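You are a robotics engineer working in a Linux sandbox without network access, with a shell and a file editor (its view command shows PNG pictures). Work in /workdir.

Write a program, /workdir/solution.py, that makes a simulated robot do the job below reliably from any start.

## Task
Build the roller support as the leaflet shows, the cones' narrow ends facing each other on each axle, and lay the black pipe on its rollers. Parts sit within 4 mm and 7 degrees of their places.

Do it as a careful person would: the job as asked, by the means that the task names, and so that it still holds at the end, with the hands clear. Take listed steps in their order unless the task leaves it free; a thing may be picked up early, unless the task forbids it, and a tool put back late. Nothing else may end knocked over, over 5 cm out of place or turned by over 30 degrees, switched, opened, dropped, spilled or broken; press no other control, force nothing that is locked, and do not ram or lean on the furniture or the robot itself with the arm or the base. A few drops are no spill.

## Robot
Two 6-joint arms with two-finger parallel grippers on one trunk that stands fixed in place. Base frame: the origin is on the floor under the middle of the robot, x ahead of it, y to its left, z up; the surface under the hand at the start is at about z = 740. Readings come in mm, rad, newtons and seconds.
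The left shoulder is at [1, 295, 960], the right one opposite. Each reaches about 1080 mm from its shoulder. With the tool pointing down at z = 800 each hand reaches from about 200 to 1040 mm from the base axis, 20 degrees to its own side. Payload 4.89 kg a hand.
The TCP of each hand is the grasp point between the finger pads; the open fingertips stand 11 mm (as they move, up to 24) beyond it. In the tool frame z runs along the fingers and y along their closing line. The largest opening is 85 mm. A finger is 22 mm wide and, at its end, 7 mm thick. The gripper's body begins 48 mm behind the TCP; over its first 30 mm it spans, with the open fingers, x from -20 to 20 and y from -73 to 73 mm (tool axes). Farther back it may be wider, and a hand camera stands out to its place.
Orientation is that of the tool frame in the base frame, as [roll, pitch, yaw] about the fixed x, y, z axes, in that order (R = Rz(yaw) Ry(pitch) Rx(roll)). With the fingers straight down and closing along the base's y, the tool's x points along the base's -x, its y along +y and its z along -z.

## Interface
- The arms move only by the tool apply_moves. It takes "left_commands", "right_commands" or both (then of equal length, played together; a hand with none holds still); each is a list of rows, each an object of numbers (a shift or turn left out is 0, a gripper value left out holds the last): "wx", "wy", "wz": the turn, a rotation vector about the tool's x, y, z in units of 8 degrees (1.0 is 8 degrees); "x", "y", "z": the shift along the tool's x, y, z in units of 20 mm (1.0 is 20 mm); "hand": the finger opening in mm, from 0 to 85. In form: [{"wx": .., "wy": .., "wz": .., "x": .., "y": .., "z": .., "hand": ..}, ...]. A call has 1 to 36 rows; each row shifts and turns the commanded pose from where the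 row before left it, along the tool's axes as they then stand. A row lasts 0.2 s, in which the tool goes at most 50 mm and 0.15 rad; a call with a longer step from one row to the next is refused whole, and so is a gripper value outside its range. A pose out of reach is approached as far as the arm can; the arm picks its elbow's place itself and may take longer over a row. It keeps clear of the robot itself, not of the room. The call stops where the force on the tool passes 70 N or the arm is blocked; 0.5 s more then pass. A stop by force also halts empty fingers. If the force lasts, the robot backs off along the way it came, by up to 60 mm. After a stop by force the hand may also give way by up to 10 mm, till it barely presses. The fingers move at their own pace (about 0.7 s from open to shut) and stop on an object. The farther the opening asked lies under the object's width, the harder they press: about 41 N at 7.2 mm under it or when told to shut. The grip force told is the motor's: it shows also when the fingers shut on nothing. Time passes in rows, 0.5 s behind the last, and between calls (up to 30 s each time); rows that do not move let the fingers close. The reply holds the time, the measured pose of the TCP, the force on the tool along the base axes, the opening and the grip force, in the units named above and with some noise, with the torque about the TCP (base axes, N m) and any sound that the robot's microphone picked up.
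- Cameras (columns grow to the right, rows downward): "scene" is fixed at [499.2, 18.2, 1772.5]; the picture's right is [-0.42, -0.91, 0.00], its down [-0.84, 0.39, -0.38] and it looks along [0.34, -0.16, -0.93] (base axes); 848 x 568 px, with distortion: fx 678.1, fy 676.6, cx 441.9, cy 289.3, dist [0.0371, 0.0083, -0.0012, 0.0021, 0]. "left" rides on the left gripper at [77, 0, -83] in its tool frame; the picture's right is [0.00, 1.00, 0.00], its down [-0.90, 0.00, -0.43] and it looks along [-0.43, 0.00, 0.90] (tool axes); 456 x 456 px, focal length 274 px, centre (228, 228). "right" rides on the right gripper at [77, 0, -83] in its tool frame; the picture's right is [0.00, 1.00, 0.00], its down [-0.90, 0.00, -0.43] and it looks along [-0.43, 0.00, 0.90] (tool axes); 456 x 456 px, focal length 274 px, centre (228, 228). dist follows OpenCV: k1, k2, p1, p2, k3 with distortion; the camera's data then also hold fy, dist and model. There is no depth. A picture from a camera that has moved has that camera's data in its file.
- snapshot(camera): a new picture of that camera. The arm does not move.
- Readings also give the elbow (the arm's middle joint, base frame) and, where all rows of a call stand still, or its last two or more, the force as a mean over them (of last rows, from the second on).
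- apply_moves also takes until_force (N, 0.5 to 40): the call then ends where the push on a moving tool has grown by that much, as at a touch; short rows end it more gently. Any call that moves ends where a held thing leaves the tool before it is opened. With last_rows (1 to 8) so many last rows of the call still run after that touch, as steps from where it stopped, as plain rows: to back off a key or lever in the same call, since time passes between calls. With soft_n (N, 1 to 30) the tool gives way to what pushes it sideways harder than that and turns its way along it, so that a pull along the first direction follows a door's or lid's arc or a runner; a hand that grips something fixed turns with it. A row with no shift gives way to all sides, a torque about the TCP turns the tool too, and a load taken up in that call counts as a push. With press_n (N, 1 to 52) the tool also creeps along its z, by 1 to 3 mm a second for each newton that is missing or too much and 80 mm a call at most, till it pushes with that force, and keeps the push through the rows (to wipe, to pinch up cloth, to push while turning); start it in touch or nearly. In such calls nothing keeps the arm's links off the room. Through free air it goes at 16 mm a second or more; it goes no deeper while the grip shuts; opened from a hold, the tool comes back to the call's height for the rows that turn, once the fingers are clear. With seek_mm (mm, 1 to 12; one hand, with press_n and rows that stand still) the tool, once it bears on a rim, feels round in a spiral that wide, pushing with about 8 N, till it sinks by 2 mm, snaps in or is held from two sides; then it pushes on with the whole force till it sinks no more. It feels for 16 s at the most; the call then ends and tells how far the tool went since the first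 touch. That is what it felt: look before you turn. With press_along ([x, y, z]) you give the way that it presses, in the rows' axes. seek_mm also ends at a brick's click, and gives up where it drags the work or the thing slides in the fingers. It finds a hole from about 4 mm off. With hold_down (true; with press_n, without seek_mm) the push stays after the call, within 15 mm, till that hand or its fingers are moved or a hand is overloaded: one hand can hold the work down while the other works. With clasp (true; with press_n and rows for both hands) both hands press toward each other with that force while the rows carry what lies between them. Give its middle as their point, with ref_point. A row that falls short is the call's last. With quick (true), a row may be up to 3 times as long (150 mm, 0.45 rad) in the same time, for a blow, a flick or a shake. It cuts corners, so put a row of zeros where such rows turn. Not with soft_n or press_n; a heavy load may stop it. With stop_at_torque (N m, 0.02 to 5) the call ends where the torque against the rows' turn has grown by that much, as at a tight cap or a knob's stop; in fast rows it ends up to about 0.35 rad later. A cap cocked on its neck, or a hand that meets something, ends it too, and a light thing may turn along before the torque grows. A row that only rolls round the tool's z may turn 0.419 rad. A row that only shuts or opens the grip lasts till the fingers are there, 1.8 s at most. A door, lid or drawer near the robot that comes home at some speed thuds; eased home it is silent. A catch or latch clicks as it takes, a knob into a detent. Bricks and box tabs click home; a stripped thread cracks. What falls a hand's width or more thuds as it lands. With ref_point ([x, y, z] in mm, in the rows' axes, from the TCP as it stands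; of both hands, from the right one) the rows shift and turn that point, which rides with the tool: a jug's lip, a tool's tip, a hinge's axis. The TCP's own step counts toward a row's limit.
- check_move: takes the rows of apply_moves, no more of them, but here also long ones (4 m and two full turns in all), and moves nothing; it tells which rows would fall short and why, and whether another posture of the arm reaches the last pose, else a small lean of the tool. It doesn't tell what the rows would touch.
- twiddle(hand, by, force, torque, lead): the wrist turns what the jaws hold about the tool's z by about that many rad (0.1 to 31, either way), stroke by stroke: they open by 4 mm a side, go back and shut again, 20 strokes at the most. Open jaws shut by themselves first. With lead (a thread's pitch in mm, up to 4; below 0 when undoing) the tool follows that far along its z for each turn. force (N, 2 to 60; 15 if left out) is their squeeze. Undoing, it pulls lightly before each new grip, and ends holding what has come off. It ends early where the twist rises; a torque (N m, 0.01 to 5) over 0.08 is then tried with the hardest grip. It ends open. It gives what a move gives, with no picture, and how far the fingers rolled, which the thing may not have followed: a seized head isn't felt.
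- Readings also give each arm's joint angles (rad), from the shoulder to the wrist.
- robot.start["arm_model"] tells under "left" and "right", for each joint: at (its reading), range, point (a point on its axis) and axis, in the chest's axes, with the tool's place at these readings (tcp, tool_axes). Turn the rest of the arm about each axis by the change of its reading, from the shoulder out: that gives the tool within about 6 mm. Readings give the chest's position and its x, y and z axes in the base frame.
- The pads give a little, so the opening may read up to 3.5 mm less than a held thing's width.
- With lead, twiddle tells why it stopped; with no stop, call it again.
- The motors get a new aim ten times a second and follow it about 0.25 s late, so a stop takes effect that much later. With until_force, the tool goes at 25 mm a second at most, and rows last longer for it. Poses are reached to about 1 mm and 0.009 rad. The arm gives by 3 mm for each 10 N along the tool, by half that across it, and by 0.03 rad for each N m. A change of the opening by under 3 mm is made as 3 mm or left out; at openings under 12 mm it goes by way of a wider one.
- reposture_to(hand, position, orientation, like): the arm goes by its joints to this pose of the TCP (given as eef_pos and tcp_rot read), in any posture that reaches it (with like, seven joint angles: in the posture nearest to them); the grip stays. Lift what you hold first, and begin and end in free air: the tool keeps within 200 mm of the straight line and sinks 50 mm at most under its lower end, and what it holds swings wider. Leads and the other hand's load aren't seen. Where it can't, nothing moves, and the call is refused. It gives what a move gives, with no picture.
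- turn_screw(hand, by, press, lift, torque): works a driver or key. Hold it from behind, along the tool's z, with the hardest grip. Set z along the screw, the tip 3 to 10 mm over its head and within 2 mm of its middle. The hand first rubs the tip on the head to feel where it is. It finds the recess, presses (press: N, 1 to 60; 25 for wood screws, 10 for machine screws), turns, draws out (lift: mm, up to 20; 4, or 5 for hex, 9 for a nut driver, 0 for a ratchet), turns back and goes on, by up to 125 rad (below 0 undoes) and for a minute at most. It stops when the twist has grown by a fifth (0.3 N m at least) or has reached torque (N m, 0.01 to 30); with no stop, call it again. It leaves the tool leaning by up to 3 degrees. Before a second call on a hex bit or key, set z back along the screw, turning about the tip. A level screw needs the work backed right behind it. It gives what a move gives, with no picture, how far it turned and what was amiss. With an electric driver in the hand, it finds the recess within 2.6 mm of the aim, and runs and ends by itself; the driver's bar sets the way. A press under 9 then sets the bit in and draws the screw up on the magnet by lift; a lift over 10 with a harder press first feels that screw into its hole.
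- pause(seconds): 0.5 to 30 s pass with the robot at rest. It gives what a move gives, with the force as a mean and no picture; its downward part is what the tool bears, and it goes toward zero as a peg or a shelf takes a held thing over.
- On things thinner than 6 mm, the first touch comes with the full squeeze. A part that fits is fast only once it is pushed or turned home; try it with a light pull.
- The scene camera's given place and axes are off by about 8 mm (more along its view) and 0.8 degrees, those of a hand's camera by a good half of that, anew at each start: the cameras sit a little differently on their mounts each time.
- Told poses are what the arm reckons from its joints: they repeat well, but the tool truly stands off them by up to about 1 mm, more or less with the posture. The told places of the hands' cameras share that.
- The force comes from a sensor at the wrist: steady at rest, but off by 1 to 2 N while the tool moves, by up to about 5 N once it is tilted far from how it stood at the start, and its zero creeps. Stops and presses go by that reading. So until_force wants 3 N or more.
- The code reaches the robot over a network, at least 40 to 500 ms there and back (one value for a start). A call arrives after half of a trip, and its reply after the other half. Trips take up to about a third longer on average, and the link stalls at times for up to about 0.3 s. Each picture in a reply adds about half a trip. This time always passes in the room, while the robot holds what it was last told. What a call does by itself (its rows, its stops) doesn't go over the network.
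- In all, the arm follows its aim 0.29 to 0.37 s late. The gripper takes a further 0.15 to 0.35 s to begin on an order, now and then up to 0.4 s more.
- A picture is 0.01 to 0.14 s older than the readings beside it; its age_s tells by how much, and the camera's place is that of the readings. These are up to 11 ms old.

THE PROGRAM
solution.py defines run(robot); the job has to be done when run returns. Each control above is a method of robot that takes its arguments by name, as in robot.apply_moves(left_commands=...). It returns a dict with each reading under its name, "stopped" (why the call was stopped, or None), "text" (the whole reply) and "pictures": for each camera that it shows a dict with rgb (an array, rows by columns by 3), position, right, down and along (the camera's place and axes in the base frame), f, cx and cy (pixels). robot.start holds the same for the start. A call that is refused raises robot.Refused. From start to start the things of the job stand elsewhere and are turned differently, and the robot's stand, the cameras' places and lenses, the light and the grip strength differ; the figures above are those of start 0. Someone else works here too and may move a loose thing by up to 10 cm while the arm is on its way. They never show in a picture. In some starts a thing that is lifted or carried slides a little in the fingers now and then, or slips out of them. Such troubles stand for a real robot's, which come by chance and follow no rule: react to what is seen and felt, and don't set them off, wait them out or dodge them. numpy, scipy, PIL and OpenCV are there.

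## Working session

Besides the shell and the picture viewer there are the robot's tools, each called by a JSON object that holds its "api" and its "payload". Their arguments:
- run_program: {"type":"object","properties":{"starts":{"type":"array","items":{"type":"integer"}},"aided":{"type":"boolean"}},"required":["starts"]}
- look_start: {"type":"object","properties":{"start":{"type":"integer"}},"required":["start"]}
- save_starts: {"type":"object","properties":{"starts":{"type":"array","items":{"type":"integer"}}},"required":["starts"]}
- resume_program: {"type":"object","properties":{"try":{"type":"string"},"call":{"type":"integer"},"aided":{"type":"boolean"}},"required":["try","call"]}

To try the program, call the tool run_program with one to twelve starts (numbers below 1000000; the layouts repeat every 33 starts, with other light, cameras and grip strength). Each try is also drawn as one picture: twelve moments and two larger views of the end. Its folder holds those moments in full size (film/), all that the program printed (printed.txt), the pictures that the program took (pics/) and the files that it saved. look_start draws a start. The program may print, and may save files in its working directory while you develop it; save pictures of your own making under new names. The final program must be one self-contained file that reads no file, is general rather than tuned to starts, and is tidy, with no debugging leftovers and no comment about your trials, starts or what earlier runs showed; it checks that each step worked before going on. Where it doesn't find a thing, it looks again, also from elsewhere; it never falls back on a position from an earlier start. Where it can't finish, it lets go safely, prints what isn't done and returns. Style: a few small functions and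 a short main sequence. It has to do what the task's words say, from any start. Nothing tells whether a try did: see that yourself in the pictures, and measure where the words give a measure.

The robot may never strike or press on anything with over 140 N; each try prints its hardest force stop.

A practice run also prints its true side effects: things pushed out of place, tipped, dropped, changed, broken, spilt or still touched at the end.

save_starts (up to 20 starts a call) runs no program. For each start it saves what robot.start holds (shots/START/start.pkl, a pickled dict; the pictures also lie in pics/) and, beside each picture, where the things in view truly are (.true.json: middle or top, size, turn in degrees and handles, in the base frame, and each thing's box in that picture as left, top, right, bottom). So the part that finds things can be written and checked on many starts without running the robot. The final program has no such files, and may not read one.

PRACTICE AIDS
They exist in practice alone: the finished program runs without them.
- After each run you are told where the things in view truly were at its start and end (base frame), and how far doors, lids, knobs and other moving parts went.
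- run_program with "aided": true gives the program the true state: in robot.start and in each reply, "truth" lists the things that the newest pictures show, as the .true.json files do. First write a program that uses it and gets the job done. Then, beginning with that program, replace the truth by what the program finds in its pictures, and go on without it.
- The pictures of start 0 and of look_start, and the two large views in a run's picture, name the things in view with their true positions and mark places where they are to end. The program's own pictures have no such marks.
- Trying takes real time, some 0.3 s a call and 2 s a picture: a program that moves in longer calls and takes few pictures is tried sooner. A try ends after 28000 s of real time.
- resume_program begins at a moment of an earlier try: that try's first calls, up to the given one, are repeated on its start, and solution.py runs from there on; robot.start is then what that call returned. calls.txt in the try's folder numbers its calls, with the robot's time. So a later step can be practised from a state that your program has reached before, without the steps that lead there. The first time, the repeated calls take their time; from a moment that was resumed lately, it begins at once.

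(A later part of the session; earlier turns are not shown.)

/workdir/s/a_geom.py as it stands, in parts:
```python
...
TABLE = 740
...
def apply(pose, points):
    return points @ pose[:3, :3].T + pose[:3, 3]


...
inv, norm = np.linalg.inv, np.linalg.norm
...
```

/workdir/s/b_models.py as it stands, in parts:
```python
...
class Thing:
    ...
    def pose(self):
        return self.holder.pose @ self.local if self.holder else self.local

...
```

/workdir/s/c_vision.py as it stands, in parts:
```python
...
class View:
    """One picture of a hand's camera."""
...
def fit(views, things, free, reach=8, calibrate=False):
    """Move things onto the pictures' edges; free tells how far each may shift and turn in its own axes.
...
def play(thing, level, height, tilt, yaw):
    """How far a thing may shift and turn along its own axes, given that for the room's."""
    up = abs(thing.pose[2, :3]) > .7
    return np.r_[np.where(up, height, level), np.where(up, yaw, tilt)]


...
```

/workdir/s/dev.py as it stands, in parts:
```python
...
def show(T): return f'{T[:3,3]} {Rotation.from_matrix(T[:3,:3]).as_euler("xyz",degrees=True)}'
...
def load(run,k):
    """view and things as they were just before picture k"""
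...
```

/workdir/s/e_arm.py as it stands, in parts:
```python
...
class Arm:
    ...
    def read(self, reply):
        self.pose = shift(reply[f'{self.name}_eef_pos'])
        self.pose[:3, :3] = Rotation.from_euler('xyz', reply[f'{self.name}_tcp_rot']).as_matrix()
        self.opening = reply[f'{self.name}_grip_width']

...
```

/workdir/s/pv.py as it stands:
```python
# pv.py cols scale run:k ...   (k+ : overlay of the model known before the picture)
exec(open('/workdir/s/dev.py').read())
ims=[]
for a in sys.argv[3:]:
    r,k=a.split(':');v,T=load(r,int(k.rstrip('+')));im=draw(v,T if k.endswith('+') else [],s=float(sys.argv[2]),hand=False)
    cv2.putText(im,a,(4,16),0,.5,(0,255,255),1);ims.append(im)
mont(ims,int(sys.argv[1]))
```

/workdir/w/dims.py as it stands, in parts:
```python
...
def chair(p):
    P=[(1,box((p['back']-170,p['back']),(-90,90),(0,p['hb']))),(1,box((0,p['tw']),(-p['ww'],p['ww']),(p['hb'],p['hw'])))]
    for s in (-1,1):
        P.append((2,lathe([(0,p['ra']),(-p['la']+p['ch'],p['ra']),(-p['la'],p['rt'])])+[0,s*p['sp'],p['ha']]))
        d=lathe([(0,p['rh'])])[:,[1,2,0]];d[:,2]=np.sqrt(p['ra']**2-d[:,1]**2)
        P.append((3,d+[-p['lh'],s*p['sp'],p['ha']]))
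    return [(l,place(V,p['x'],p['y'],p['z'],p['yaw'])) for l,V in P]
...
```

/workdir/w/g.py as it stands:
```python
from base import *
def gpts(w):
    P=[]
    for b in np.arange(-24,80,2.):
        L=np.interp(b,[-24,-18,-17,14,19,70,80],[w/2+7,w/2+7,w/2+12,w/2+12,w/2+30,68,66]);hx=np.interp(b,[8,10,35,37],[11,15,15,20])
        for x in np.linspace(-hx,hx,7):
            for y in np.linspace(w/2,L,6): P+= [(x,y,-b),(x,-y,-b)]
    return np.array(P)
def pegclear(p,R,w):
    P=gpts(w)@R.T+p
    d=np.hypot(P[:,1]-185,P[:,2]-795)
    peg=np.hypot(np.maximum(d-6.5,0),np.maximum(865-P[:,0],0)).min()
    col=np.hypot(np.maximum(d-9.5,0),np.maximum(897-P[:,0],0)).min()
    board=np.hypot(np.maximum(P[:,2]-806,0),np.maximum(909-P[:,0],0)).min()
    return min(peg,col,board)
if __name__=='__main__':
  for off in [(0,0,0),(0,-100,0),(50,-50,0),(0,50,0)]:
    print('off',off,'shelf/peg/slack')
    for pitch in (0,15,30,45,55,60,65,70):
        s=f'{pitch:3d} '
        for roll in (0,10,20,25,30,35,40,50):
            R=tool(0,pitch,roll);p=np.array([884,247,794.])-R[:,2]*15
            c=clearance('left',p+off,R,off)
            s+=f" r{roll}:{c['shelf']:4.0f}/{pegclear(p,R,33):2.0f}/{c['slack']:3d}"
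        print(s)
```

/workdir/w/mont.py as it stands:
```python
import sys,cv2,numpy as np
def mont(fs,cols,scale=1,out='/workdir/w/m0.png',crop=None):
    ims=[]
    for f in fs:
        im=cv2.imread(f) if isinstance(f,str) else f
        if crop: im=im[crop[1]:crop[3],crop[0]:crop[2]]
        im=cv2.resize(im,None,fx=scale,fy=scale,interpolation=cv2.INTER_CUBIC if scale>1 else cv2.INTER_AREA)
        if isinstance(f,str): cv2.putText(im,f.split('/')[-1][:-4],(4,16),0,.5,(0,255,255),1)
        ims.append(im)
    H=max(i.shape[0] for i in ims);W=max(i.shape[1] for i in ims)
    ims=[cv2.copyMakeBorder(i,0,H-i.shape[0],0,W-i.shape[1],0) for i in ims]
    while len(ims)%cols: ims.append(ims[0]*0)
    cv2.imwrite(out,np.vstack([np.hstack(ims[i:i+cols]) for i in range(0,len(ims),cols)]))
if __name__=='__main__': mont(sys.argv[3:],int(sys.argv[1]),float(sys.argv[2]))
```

View /workdir/start0/pics/000_scene.png

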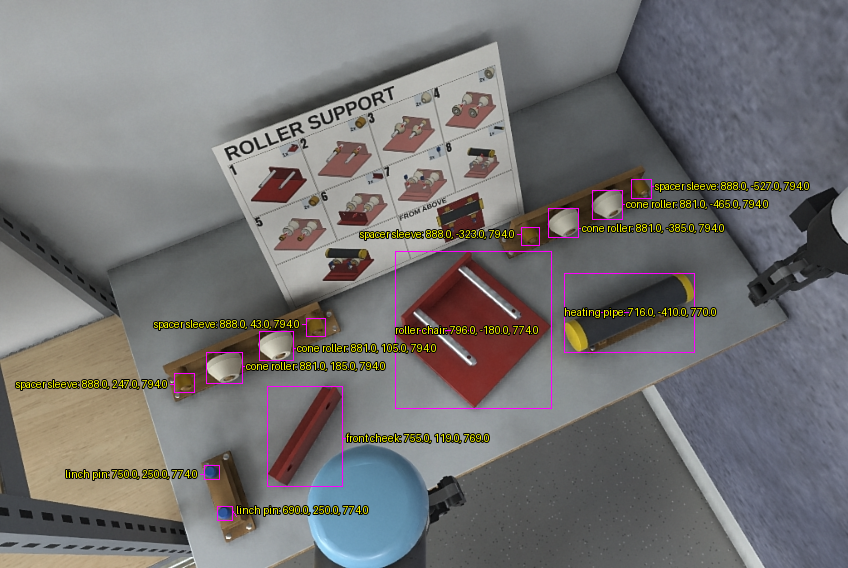

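```bash
cd /workdir; cat runs/013_start0/log.txt | cut -c1-260; cat s/t6.py; cat s/t2.py; cat s/dimfit.py
```

```text
   5.6 c3   search p0 bench 0.7824933687002652 [ 903.1 -139.8  733.5   -0.1   -0.     0.4]  1.2s
  13.9 c7   fit p2 bench 0.92 [-8.9 -3.   1.3  0.   0.  -0.6]  mount [-3.2 -2.6 -6.7  0.5  0.1  0.5]
  13.9 c7   search p2 chair 0.8770718232044199 [ 861.8 -155.5  736.2    0.     0.    21.4] err[-3.  -2.5 -2.8] tilt0/0 1.7s
  13.9 c7   search p2 cheek 0.9658703071672355 [742.3 107.4 779.9  -0.    0.  -53.8] err[-1.4 -3.3 -4.3] tilt0/0 0.6s
  33.3 c13   fit p5 bench 0.87 [2.2 2.3 2.2 0.  0.  0.2]  | chair 0.89 [3.7 1.2 1.2 0.  0.  0.2] err[ 0.1 -0.3 -1.6] tilt0/0 | cheek 0.94 [-1.2  2.9  2.  -0.  -0.   0.1] err[ 0.2 -0.6 -2.3] tilt0/0 mount [-1.1  1.5 -6.8  0.6  0.1  0.5]
  33.3 c13   fit p5 bench 0.89 [-0.   0.1  1.3  0.   0.   0. ]  | chair 0.89 [-0.   0.1  1.3  0.   0.   0. ] err[ 0.  -0.3 -0.3] tilt0/0 | cheek 0.95 [ 0.1 -0.3  1.4 -0.  -0.   0. ] err[ 0.  -0.9 -0.9] tilt0/0 mount [-1.2  1.7 -7.9  0.5  0.1  0.4]
  57.0 c20   fit p8 bench 0.87 [ 1.2 -0.4  1.   0.   0.  -0. ]  | chair 0.86 [ 1.  -1.4  0.  -0.   0.  -0.1] err[ 1.4 -1.  -0.3] tilt0/0 | cheek 0.97 [ 1.1  0.6 -0.2  0.   0.  -0. ] err[ 1.2 -1.4 -1.1] tilt0/0 mount [ 0.3 -1.5 -1.2 -0.5 -0.6 -0. ]
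  57.0 c20   fit p8 bench 0.88 [0.2 0.1 0.3 0.  0.  0.1]  | chair 0.82 [ 0.2 -0.1  0.2 -0.   0.   0.1] err[ 1.7 -1.1 -0.1] tilt0/0 | cheek 0.97 [ 0.  -0.1  0.2  0.   0.   0.1] err[ 1.1 -1.4 -0.8] tilt0/0 mount [ 0.3 -1.4 -1.4 -0.5 -0.5 -0.1]
  57.0 c20 PLAN sleeve right cost 1.7 from [ 888.9 -323.8  794.3] to [ 876.4 -203.7  793.9] held [-6.   0.  12.7] axis [-1.  0.  0.]
  69.1 c23   fit p9 sleeve 0.71 [ 0.3  0.  -0.   0.   0.   0.1] err[-0.5 -0.1 -1. ] tilt90/90 | bench 0.86 [-1.7  0.6 -1.4  0.   0.   0. ]  
  79.5 c29   fit p10 sleeve 0.61 [ 0.1 -0.3 -0.1  0.  -0.2 -0. ] err[ 1.   0.2 -1.9] tilt90/90 | chair 0.60 [ 0.1  1.8 -1.  -0.  -0.   0.2] err[ 1.2  0.4 -1.1] tilt0/0 
  83.5 c31   fit p11 sleeve 0.63 [ 0.3  0.2 -0.2  0.   0.4  0. ] err[ 0.4  0.4 -1.8] tilt90/90 
  92.6 c33   slide left 0.6 F [-5.1, -0.9, -0.6]
  98.0 c37   fit p12 sleeve 0.61 [ 0.3  0.2 -0.  -0.   0.   0. ] err[-0.5 -0.7  0.1] tilt90/90 | chair 0.80 [-1.2 -0.6  0.8 -0.   0.  -0.1] err[ 0.2 -0.4 -0.3] tilt0/0 
  98.0 c37 PLAN sleeve left cost 2.2 from [887.1  42.9 792.3] to [ 838.2 -110.   793.7] held [-5.9  0.  13.5] axis [-1.   0.   0.1]
 108.4 c40   fit p13 sleeve 0.70 [ 0.6  0.  -0.  -0.  -0.   0. ] err[ 1.7 -0.3 -1.8] tilt90/90 | bench 0.72 [ 1.9 -0.2 -0.1 -0.  -0.   0. ]  
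 119.4 c46   fit p14 sleeve 0.53 [-1.6 -0.2  1.9 -0.   0.6  0. ] err[ 1.  -0.4 -0.9] tilt90/91 | chair 0.50 [ 2.9 -0.7 -0.1  0.  -0.   0.2] err[ 3.3 -0.2 -0.4] tilt0/0 
 123.8 c48   fit p15 sleeve 0.61 [ 0.2 -0.2 -0.6 -0.   0.1  0. ] err[ 0.8 -0.9 -1. ] tilt91/90 
 132.0 c49   STOP left stopped in row 36 (left hand): the force on the tool changed by as much as was asked; the commanded pose now l [832.0, -109.9, 804.4] F [-1.8, 0.0, 0.3] w 23.3
 132.0 c49   slide left 1.9 F [-1.8, 0.0, 0.3]
 136.9 c53   fit p16 sleeve 0.52 [ 1.7 -0.1 -0.   0.   0.  -0. ] err[ 1.4 -1.  -0.3] tilt90/90 | chair 0.76 [-1.4  0.5 -0.2 -0.   0.   0. ] err[ 1.8 -0.3 -0.6] tilt0/0 
 136.9 c53 PLAN cone right cost 0.0 from [ 883.1 -385.4  793. ] to [ 854.4 -211.6  793.4] held [10.   0.   5.4] axis [-1.  0.  0.]
 145.7 c56   fit p17 cone 0.74 [-0.2 -0.   0.1  0.  -0.1  0. ] err[ 0.5 -0.6 -1.2] tilt90/90 | bench 0.89 [-1.5 -0.2 -0.3 -0.   0.  -0. ]  
 156.5 c62   fit p18 cone 0.61 [ 0.5 -0.1 -1.7  0.  -0.2 -0. ] err[ 0.9  0.3 -3.3] tilt90/89 | chair 0.76 [-0.4  1.2 -1.7 -0.   0.  -0.4] err[ 0.8  1.1 -2.3] tilt0/0 
 161.1 c64   fit p19 cone 0.66 [-0.1 -0.   0.5  0.  -0.3  0. ] err[ 0.7 -0.5 -2.3] tilt90/90 
 163.2 c65   STOP right stopped in row 7 (right hand): the force on the tool changed by as much as was asked; the commanded pose now l [770.6, -243.3, 797.6] F [0.7, -0.2, 0.8] w 49.6
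 163.2 c65   slide left 98.7 F [0.7, -0.2, 0.8]
 166.2 c67   fit p20 cone 0.65 [-0.2 -0.2  0.2  0.   0.1 -0. ] err[ 0.7 -0.2 -2.6] tilt89/90 | chair 0.68 [ 0.2  1.  -0.2  0.   0.   0.3] err[ 0.8  1.8 -2.5] tilt0/0 
 170.8 c69   fit p21 cone 0.65 [ 0.   0.1 -0.3 -0.  -0.1 -0. ] err[ 0.3 -0.3 -2.9] tilt90/90 
 172.9 c70   STOP right stopped in row 7 (right hand): the force on the tool changed by as much as was asked; the commanded pose now l [770.7, -243.5, 797.4] F [1.7, -1.0, 2.2] w 49.6
 172.9 c70   slide left 99.3 F [1.7, -1.0, 2.2]
 175.9 c72   fit p22 cone 0.64 [ 0.3  0.2 -0.2  0.  -0.   0. ] err[ 1.   0.5 -3.1] tilt89/90 | chair 0.67 [ 0.3  0.4 -0.3  0.   0.   0.1] err[ 0.9  2.2 -2.8] tilt0/0 
 180.5 c74   fit p23 cone 0.65 [-0.1  0.2 -0.1  0.   0.   0. ] err[ 0.3  0.3 -2.8] tilt89/90 
 182.5 c75   STOP right stopped in row 6 (right hand): the force on the tool changed by as much as was asked; the commanded pose now l [770.0, -243.3, 797.0] F [-0.6, -2.5, 1.6] w 49.6
 182.5 c75   slide left 100.1 F [-0.6, -2.5, 1.6]
 185.4 c76  TROUBLE in put Trouble ['the cone did not go home']
 189.4 c77   SOUND ['heard: thud']
exec(open('/workdir/s/dev.py').read())
v,T=load(13,18);part=[t for t in T if t.holder is v.arm][0]
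chair=shift(864.9,-152.2,740)@turn(Z,21.7)
tool=chair@shift(AXLE_END-5-15,-50,55)@inv(part.local)
print(show(tool),show(v.arm.pose))
src=''.join(open(f).read() for f in sorted(glob.glob('[a-e]_*.py')))
src+=f'''
np.set_printoptions(precision=1,suppress=True)
def run(robot):
    arm=Arm(robot,'right');E=np.array({tool.tolist()});C=np.array({chair[:3,:3].tolist()});last={{}}
    f=robot.apply_moves
    def g(**k): last['r']=f(**k);return last['r']
    robot.apply_moves=g
    for name,kw in (('hard15',dict(until_force=15)),('soft2',dict(until_force=15,soft_n=2)),('soft4',dict(until_force=15,soft_n=4))):
        for dy,dz in ((0,0),(1.5,0),(-1.5,0),(0,1.5),(0,-1.5),(3,0),(0,3),(0,-3),(-3,3)):
            e=shift(C@[0,dy,dz])@E;arm.move(e,step=10)
            ok=arm.move(shift(C@[20,0,0])@e,step=1.5,**kw);r=last['r']
            print(name,dy,dz,'free' if not r['stopped'] else 'STOP',C.T@(arm.pose-E)[:3,3],offset(E,arm.pose)[1],C.T@r['right_force'])
            arm.aim=arm.pose;arm.move(shift(C@[-(C.T@(arm.pose-E)[:3,3])[0],0,0])@arm.pose,step=3)
'''
open('../solution.py','w').write(src)
exec(open('/workdir/s/dimfit.py').read())
arm=FakeArm(nudge([-1.2,2.6,-9.5,.53,.1,.2]))
names=[('005',n) for n in 'c2 c3 c4 c5 c6 r2 r3 r4 p1'.split()]+[('006',n) for n in 'r1 r2 n1 n2 k1 k2 k3'.split()]+[('007',n) for n in 's1a p0a p1a pi0 k0'.split()]
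V=[oldview(arm,*a) for a in names]
for v,n in zip(V,names): v.n=n
p0=dict(cx=864.6,cy=-152.6,cyaw=22,cb0=-159,cb1=11,cbw=90,cbh=10,cwt=8,cww=75,cwh=69,ay=50,az=55,ae=-121.5,
 bx=896.5,by=-140,bz=740,rx0=-11.5,rx1=30,ry0=151,ry1=419,rh=6,bx0=12.5,bx1=24.5,by0=165,by1=405,bh=66,
 nx0=-237,nx1=-116,ny0=370,ny1=410,nbx0=-221,nbx1=-131,nby0=378,nby1=402,nbh=34,dx0=-210,dx1=-150,dy0=-348,dy1=-192,
 sx=-9,sz=54,sl=9,sr=12,kx=-15.2,kz=54,kl=15,kb=5,kR=25,kr=14,ph0=799,ph1=783,pr=8,px=-176.5,py=390,
 ux=-180.5,uy=-270,uz=30,ul=100,uc=88,ur=24,uR=25,
 ex=733,ey=25,eyaw=304,b0=1,pc=2,phc=1.5,ew=75,et=6,ef=34,efh=5,eh=59)
def build(p):
    g=type('o',(),p)
    B=shift(g.bx,g.by,g.bz)
    T=[Thing('chair',shift(g.cx,g.cy,g.bz)@turn(Z,g.cyaw),[box('red',(g.cb0,g.cb1),(-g.cbw,g.cbw),(g.b0,g.cbh)),box('red',(0,g.cwt),(-g.cww,g.cww),(g.cbh,g.cwh))]+[lathe('steel',[(0,6.5),(g.ae+3,6.5),(g.ae,3.5)],y,g.az) for y in (-g.ay,g.ay)])]
    s=[box('wood',(g.nx0,g.nx1),(g.ny0,g.ny1),(g.b0,g.rh)),box('wood',(g.nbx0,g.nbx1),(g.nby0,g.nby1),(g.rh,g.nbh)),box('wood',(g.dx0,g.dx1),(g.dy0,g.dy1),(g.b0,g.rh))]
    for side in (-1,1): s+=[box('wood',(g.rx0,g.rx1),(side*g.ry0,side*g.ry1),(g.b0,g.rh)),box('wood',(g.bx0,g.bx1),(side*g.by0,side*g.by1),(g.rh,g.bh))]
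    T.append(Thing('bench',B,s))
    for y in PEG_Y['sleeve']: T.append(Thing('sleeve',B@shift(g.sx,y,g.sz),[lathe('brass',[(-g.sl,g.sr),(g.sl,g.sr)])]))
    for y in PEG_Y['cone']: T.append(Thing('cone',B@shift(g.kx,y,g.kz),[lathe('cream',[(-g.kl,g.kr),(g.kb,g.kR),(g.kl,g.kR)])]))
    for x in (-30,30): T.append(Thing('pin',B@shift(g.px+x,g.py,-740)@turn(Y,90),[lathe('blue',[(-g.ph0,g.pr-g.pc),(-g.ph0+g.pc,g.pr),(-g.ph1,g.pr)])]))
    T.append(Thing('pipe',B@shift(g.ux,g.uy,g.uz)@turn(Z,90),[lathe('black',[(-g.uc,g.ur),(g.uc,g.ur)])]+[lathe('yellow',[(e*g.uc,g.uR),(e*g.ul,g.uR)]) for e in (-1,1)]))
    T.append(Thing('cheek',shift(g.ex,g.ey,g.bz)@turn(Z,g.eyaw)@shift(0,-17,0),[box('red',(-g.ew,g.ew),(0,g.et),(g.b0,g.eh)),box('red',(-g.ew,g.ew),(g.et,g.ef),(g.b0,g.efh))]))
    return T
def use(v,t):
    if t.kind=='cheek': return v.n[0]=='006' and v.n[1][0]=='k'
    if v.n[0]=='007': return t.kind=='bench' or (t.kind=='pipe' and v.n[1]=='pi0') or (t.kind in('cone','sleeve') and v.n[1]=='s1a') or (t.kind=='pin' and v.n[1] in('p0a','k0'))
    return True
fixed='bx by cwt et bz phc bx0'.split()
p=dimfit(V,build,p0,[k for k in p0 if k not in fixed],use=use)
T=build(p)

from scipy.ndimage import map_coordinates
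def rect(v,o,e1,e2,W,H,s=8,grid=5):
    a,b=np.meshgrid(np.arange(W[0],W[1],1/s),np.arange(H[0],H[1],1/s))
    uv=v.project(np.array(o)+a[...,None]*np.array(e1)+b[...,None]*np.array(e2)).astype(np.float32)
    im=np.clip(cv2.remap(v.rgb[...,::-1].copy(),uv,None,cv2.INTER_CUBIC)*1.4,0,255).astype(np.uint8);o=im.copy()
    for x in range(W[0],W[1],grid): cv2.line(o,(int((x-W[0])*s),0),(int((x-W[0])*s),9999),(0,255,0),1)
    for y in range(H[0],H[1],grid): cv2.line(o,(0,int((y-H[0])*s)),(9999,int((y-H[0])*s)),(0,255,0),1)
    im=cv2.addWeighted(im,.8,o,.2,0)
    for x in range(W[0],W[1],grid*2): cv2.putText(im,str(x),(int((x-W[0])*s),10),0,.4,(0,255,255),1)
    for y in range(H[0],H[1],grid*2): cv2.putText(im,str(y),(0,int((y-H[0])*s)),0,.4,(0,255,255),1)
    return im
K=T[-1].pose
ims=[rect(V[14],K[:3,3],K[:3,0],Z,(-80,-20),(10,70)) if V[14].inside(V[14].project(apply(K,np.array([-50,0,45.])))) else rect(V[14],K[:3,3],K[:3,0],Z,(20,80),(10,70))]
for i in (11,17):
    c=np.array([896.5+p['px']-30,-140+p['py'],740]);d=unit((c-V[i].camera[:3,3])*[1,1,0]);ims.append(rect(V[i],c,np.cross(d,Z),Z,(-20,20),(10,70)))
ims.append(rect(V[7],(896.5-165,-410,740),Y,Z,(-100,100),(-10,50),3,10))
for n in ('p0b','p1b'):
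    v=oldview(arm,'007',n);R=tool=v.hand.pose;ims.append(rect(v,R[:3,3]+14*R[:3,2],R[:3,1],-Z,(-20,20),(-20,50)))
mont(ims,3)
exec(open('/workdir/s/dev.py').read())
def weights(v,th,P):
    """interpolation matrix of outline points over all corners of the thing"""
    C=[apply(th.pose,s.corners) for s in th.solids];W=np.zeros((len(P),sum(map(len,C))));best=np.full(len(P),1e9);k=0
    for c in C:
        if apply(inv(v.camera),c)[:,2].min()>=15:
            r=cv2.convexHull(v.project(c).astype(np.float32),returnPoints=False)[:,0]
            for i,j in zip(r,np.roll(r,-1)):
                d=c[j]-c[i];t=np.clip((P-c[i])@d/(d@d),0,1);e=norm(c[i]+t[:,None]*d-P,axis=1);m=e<best
                W[m]=0;W[m,k+i]=1-t[m];W[m,k+j]=t[m];best[m]=e[m]
        k+=len(c)
    return W
def dimfit(views,build,p0,free,reaches=(8,5,3,2,2,2),vplay=(.4,.4,.4,.08,.08,.08),use=lambda v,t:True,cal=True,pplay=10):
    p=dict(p0);arms=list({id(v.arm):v.arm for v in views}.values());m0=[a.mount.copy() for a in arms];t0=[v.told.copy() for v in views]
    nf=len(free);na=len(arms);nv=len(views);nb=len(PAINTS)
    play=np.r_[[pplay]*nf,([6,6,6,1,1,1] if cal else [1e-6]*6)*na,list(vplay)*nv,[.3]*nb*na];st=np.zeros(len(play))
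    for reach in reaches:
        T=build(p);cor=lambda th:np.vstack([apply(th.pose,s.corners) for s in th.solids])
        D=[[(cor(b)-cor(a))/.01 for a,b in zip(T,build({**p,f:p[f]+.01}))] for f in free]
        G=[];E=[];Wt=[]
        for iv,v in enumerate(views):
            ia=arms.index(v.arm);TT=[t for t in T if use(v,t)]
            for it,th in enumerate(T):
                if th not in TT: continue
                P,o,f,b=v.outline(th,TT)
                if not len(P): continue
                e,w=v.edges(P,o,f,b,reach);g=np.zeros((len(P),len(play)));J=v.pull(P,o,np.eye(4))[:,:3];W=weights(v,th,P)
                for k in range(nf): g[:,k]=((W@D[k][it])*J).sum(1)
                g[:,nf+6*ia:][:,:6]=g[:,nf+6*na+6*iv:][:,:6]=-v.pull(P,o,v.camera)
                e=e+g@st;g[np.arange(len(P)),nf+6*na+6*nv+nb*ia+f]=1
                G.append(g);E.append(e);Wt.append(w)
        g,e,w=map(np.concatenate,(G,E,Wt))
        for sp in np.geomspace(reach,reach/5,6):
            tr=w/(1+((e-g@st)/sp)**2)**2/sp**2/4;H=g.T*tr@g+np.diag(play**-2.);st=np.linalg.solve(H,g.T*tr@e)
        for k,f in enumerate(free): p[f]=p0[f]+st[k]
        for k,a in enumerate(arms): a.mount=m0[k]@nudge(st[nf+6*k:])
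        for k,v in enumerate(views): v.told=t0[k]@v.arm.mount@nudge(st[nf+6*na+6*k:])@inv(v.arm.mount)
    sd=np.sqrt(np.diag(np.linalg.inv(H)))
    print(' '.join(f'{f}={p[f]:.2f}({sd[k]:.2f})' for k,f in enumerate(free)))
    print('med',np.median(abs(e-g@st)[w>0]).round(3),len(e),[show(a.mount) for a in arms],'bias',st[nf+6*na+6*nv:])
    print('view rms',st[nf+6*na:nf+6*na+6*nv].reshape(-1,6).std(0))
    return p
```

```bash
cd /workdir; ls runs/013_start0/ | head -50; python3 s/pv.py 4 1 13:0 13:1 13:2 13:3 13:4 13:5 13:6 13:7 13:8 13:9 13:10 13:11
```

```text
calls.txt
end.pkl
film
film.png
log.txt
pics
printed.txt
solution.py
v_000.pkl
v_001.pkl
v_002.pkl
v_003.pkl
v_004.pkl
v_005.pkl
v_006.pkl
v_007.pkl
v_008.pkl
v_009.pkl
v_010.pkl
v_011.pkl
v_012.pkl
v_013.pkl
v_014.pkl
v_015.pkl
v_016.pkl
v_017.pkl
v_018.pkl
v_019.pkl
v_020.pkl
v_021.pkl
v_022.pkl
v_023.pkl
```

View /workdir/w/m0.png

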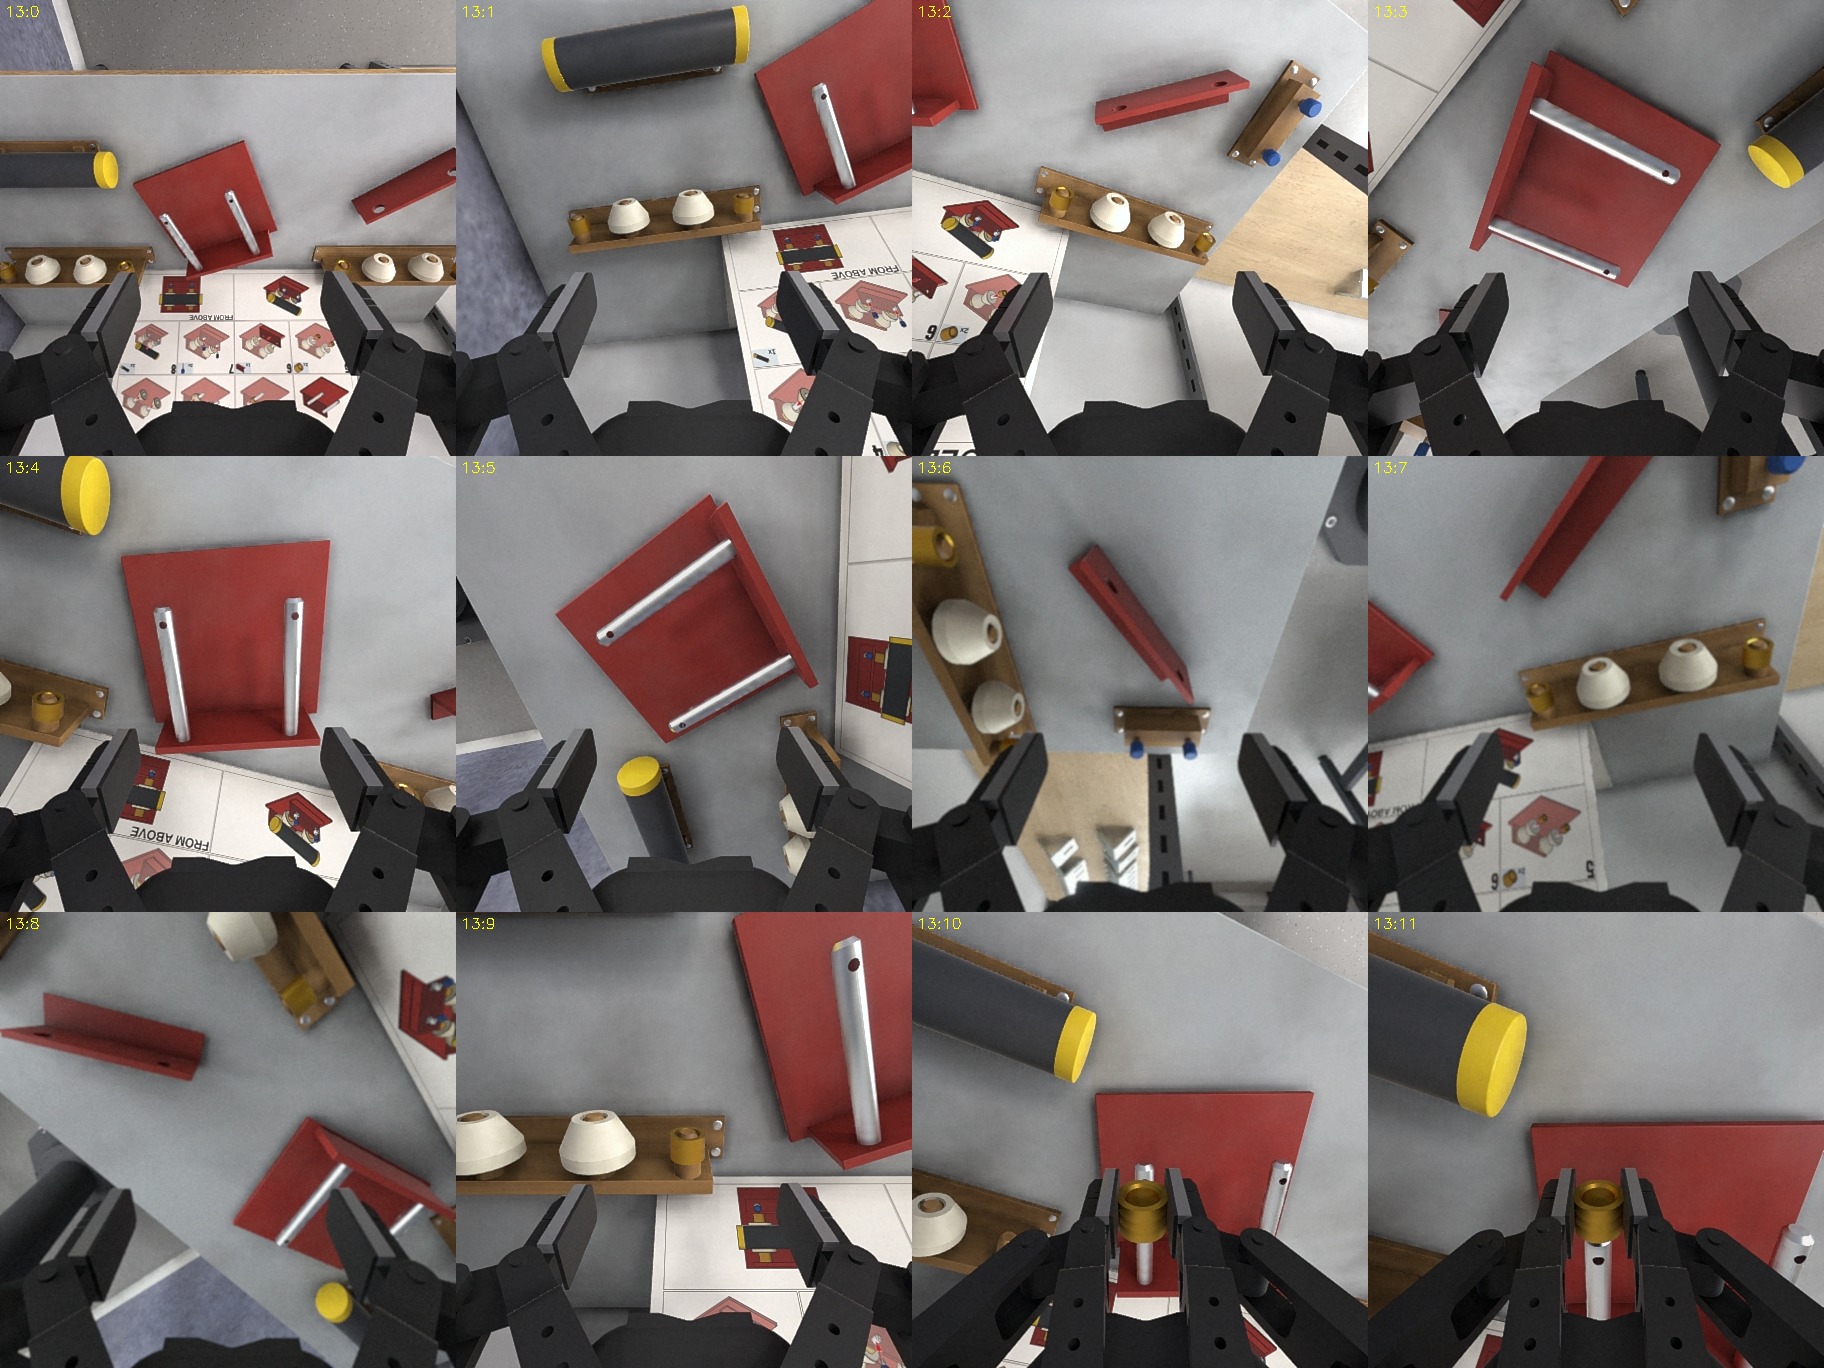

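```bash
cd /workdir/s; cat > t7.py <<'EOF'
exec(open('/workdir/s/dev.py').read())
_out=View.outline; _edges=View.edges
def variant(skip,gam):
    def outline(s,t,T):
        P,o,f,b=_out(s,t,T); m=P[:,2]>TABLE+3 if skip else np.ones(len(P),bool); return P[m],o[m],f[m],b[m]
    View.outline=outline
    def prep(v):
        if gam==1: v.rgb=((v.rgb/128)**2.2*128/2.2).astype(np.float32)
        if gam==2: v.rgb=(v.rgb/(cv2.blur(v.rgb.mean(-1),(1,1))[...,None]+15)*110).astype(np.float32)
        return v
    out=[]
    for name,cal,use in (('right',range(6),[9,10,11,12,17,18,19,20,21,22,23]),('left',range(6,9),[14,15,16])):
        v,T=load(13,9);arm=v.arms[name];bench,chair,cheek=T[0],T[-2],T[-1]
        for t,h in ((bench,0),(chair,0),(cheek,44.5)): t.local=t.local.copy();t.local[2,3]=740+h
        V=[]
        for k in cal:
            w,_=load(13,k);w.arm=arm;w.rgb=(w.d['pic']['rgb']/arm.white).astype(np.float32);V.append(prep(w))
        for reach in (8,4): sh=fit(V,T,{t:play(t,3,FIRM,FIRM,1) for t in (bench,chair,cheek)},reach,calibrate=True)
        print(name,'mount',show(arm.mount),'bench',bench.pose[:2,3],'tips',apply(chair.pose,np.array([[-121,-50,55],[-121,50,55]]))[:,:2].ravel(),'sh',round(sh[chair],2))
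        C=chair.local
        for k in use:
            w,U=load(13,k);w.arm.mount=arm.mount;prep(w);c=U[-2];c.local=C
            s=fit([w],U,{c:play(c,5,FIRM,FIRM,3)})[c]
            e=apply(inv(C)@c.pose,np.array([[-121,-50,55],[-121,50,55]]))-[[-121,-50,55],[-121,50,55]]
            out.append(f'{k}:{e[0,0]:.1f},{e[1,0]:.1f},{e[0,1]:.1f}')
    print('   ',' '.join(out))
for skip in (0,1):
    for gam in (0,1,2): print('skip',skip,'gam',gam);variant(skip,gam)
EOF
python3 t7.py
```

```text
skip 0 gam 0
right mount [-1.26  2.1  -9.33] [0.44 0.12 0.4 ] bench [ 896.48 -140.44] tips [ 770.74 -244.09  733.8  -151.16] sh 0.89
left mount [ 0.57 -1.17 -1.81] [-0.53 -0.61 -0.09] bench [ 897.79 -140.96] tips [ 772.11 -244.51  735.29 -151.54] sh 0.81
    9:-0.8,-0.6,0.1 10:1.1,1.0,0.0 11:1.1,1.1,-0.5 12:0.1,0.1,-0.3 17:-0.9,-0.7,4.1 18:1.0,1.1,0.2 19:1.1,1.0,0.6 20:-0.2,0.5,0.7 21:0.9,0.8,0.5 22:1.5,1.2,0.6 23:1.0,0.9,-0.7 14:1.6,1.4,-0.3 15:1.3,0.8,1.2 16:0.2,-0.2,0.3
skip 0 gam 1
right mount [-0.91  2.66 -9.59] [0.55 0.06 0.37] bench [ 896.46 -140.57] tips [ 770.75 -244.04  733.77 -151.13] sh 0.75
left mount [-0.41 -0.84 -2.06] [-0.4  -0.27 -0.31] bench [ 899.01 -140.19] tips [ 774.18 -245.26  736.51 -152.62] sh 0.77
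    9:-0.3,0.2,0.3 10:2.4,2.3,-0.4 11:3.9,3.8,-0.3 12:0.5,0.4,-0.2 17:-0.3,0.1,4.9 18:1.8,1.9,-0.5 19:3.3,3.6,0.9 20:1.4,1.5,-0.1 21:3.2,3.4,0.6 22:1.8,1.8,0.0 23:3.1,3.3,0.7 14:1.3,1.4,2.0 15:3.1,3.1,1.9 16:-1.2,-1.2,1.3
skip 0 gam 2
right mount [-1.34  2.09 -9.27] [0.44 0.14 0.42] bench [ 896.28 -140.47] tips [ 770.83 -244.27  733.87 -151.35] sh 0.93
left mount [ 0.07 -0.63 -1.96] [-0.46 -0.57  0.11] bench [ 897.04 -141.12] tips [ 770.96 -244.49  734.65 -151.31] sh 0.86
    9:-0.6,-0.4,1.0 10:0.8,0.6,-0.1 11:1.3,1.3,0.8 12:-0.3,-0.4,-0.1 17:-0.2,-0.4,0.5 18:0.9,0.9,0.3 19:1.2,1.2,0.9 20:0.7,0.7,0.7 21:1.1,1.0,0.7 22:1.1,0.9,0.8 23:1.0,1.0,0.8 14:2.6,2.1,-1.6 15:2.4,2.0,-1.5 16:0.1,-0.1,-0.7
skip 1 gam 0
right mount [-1.36  2.3  -9.43] [0.48 0.15 0.39] bench [ 896.53 -140.47] tips [ 770.78 -244.09  733.79 -151.18] sh 0.89
left mount [ 0.76 -1.23 -1.85] [-0.54 -0.66 -0.09] bench [ 897.89 -140.99] tips [ 772.03 -244.42  735.16 -151.46] sh 0.83
    9:-0.7,-0.4,0.2 10:0.2,0.1,0.1 11:-2.3,-0.4,0.5 12:0.2,0.1,-0.3 17:-0.9,-0.4,0.1 18:-1.7,-1.1,0.3 19:-1.7,0.1,0.2 20:-1.3,-1.3,0.5 21:-0.5,-0.6,0.4 22:-1.3,-1.4,0.7 23:-2.0,-0.2,0.1 14:-0.9,-0.9,-0.3 15:0.8,-0.7,0.2 16:0.2,-0.1,0.3
skip 1 gam 1
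right mount [-1.12  2.65 -9.5 ] [0.55 0.1  0.38] bench [ 896.44 -140.44] tips [ 770.73 -244.04  733.78 -151.12] sh 0.78
left mount [-0.29 -0.84 -2.07] [-0.41 -0.31 -0.29] bench [ 898.87 -140.28] tips [ 773.91 -245.19  736.3  -152.53] sh 0.84
    9:-0.3,0.2,0.2 10:0.5,0.2,-0.5 11:-3.3,0.0,0.1 12:0.4,0.3,-0.3 17:-0.4,0.0,-0.6 18:-0.5,-0.1,-0.5 19:0.3,-0.4,0.2 20:0.5,0.5,-0.4 21:0.3,-0.5,-0.1 22:0.7,0.5,-0.2 23:0.9,-0.2,-0.1 14:-1.2,-1.1,1.7 15:0.5,0.5,1.7 16:-1.0,-1.0,1.2
skip 1 gam 2
right mount [-1.29  2.03 -9.29] [0.42 0.12 0.42] bench [ 896.54 -140.57] tips [ 770.82 -244.25  733.86 -151.33] sh 0.92
left mount [ 0.27 -0.58 -1.89] [-0.48 -0.68  0.23] bench [ 896.51 -141.44] tips [ 770.2  -244.06  734.   -150.84] sh 0.85
    9:-1.0,-0.8,0.3 10:0.7,0.3,-0.2 11:-0.8,-1.0,0.8 12:-0.3,-0.4,-0.2 17:-1.2,-0.6,0.2 18:-2.1,-2.0,0.3 19:1.7,1.6,0.8 20:-1.5,-1.5,0.7 21:1.6,1.4,0.6 22:-1.7,-1.9,0.8 23:1.1,0.9,0.8 14:0.3,-0.4,-2.5 15:2.2,0.0,-2.0 16:0.6,0.5,-1.3
```

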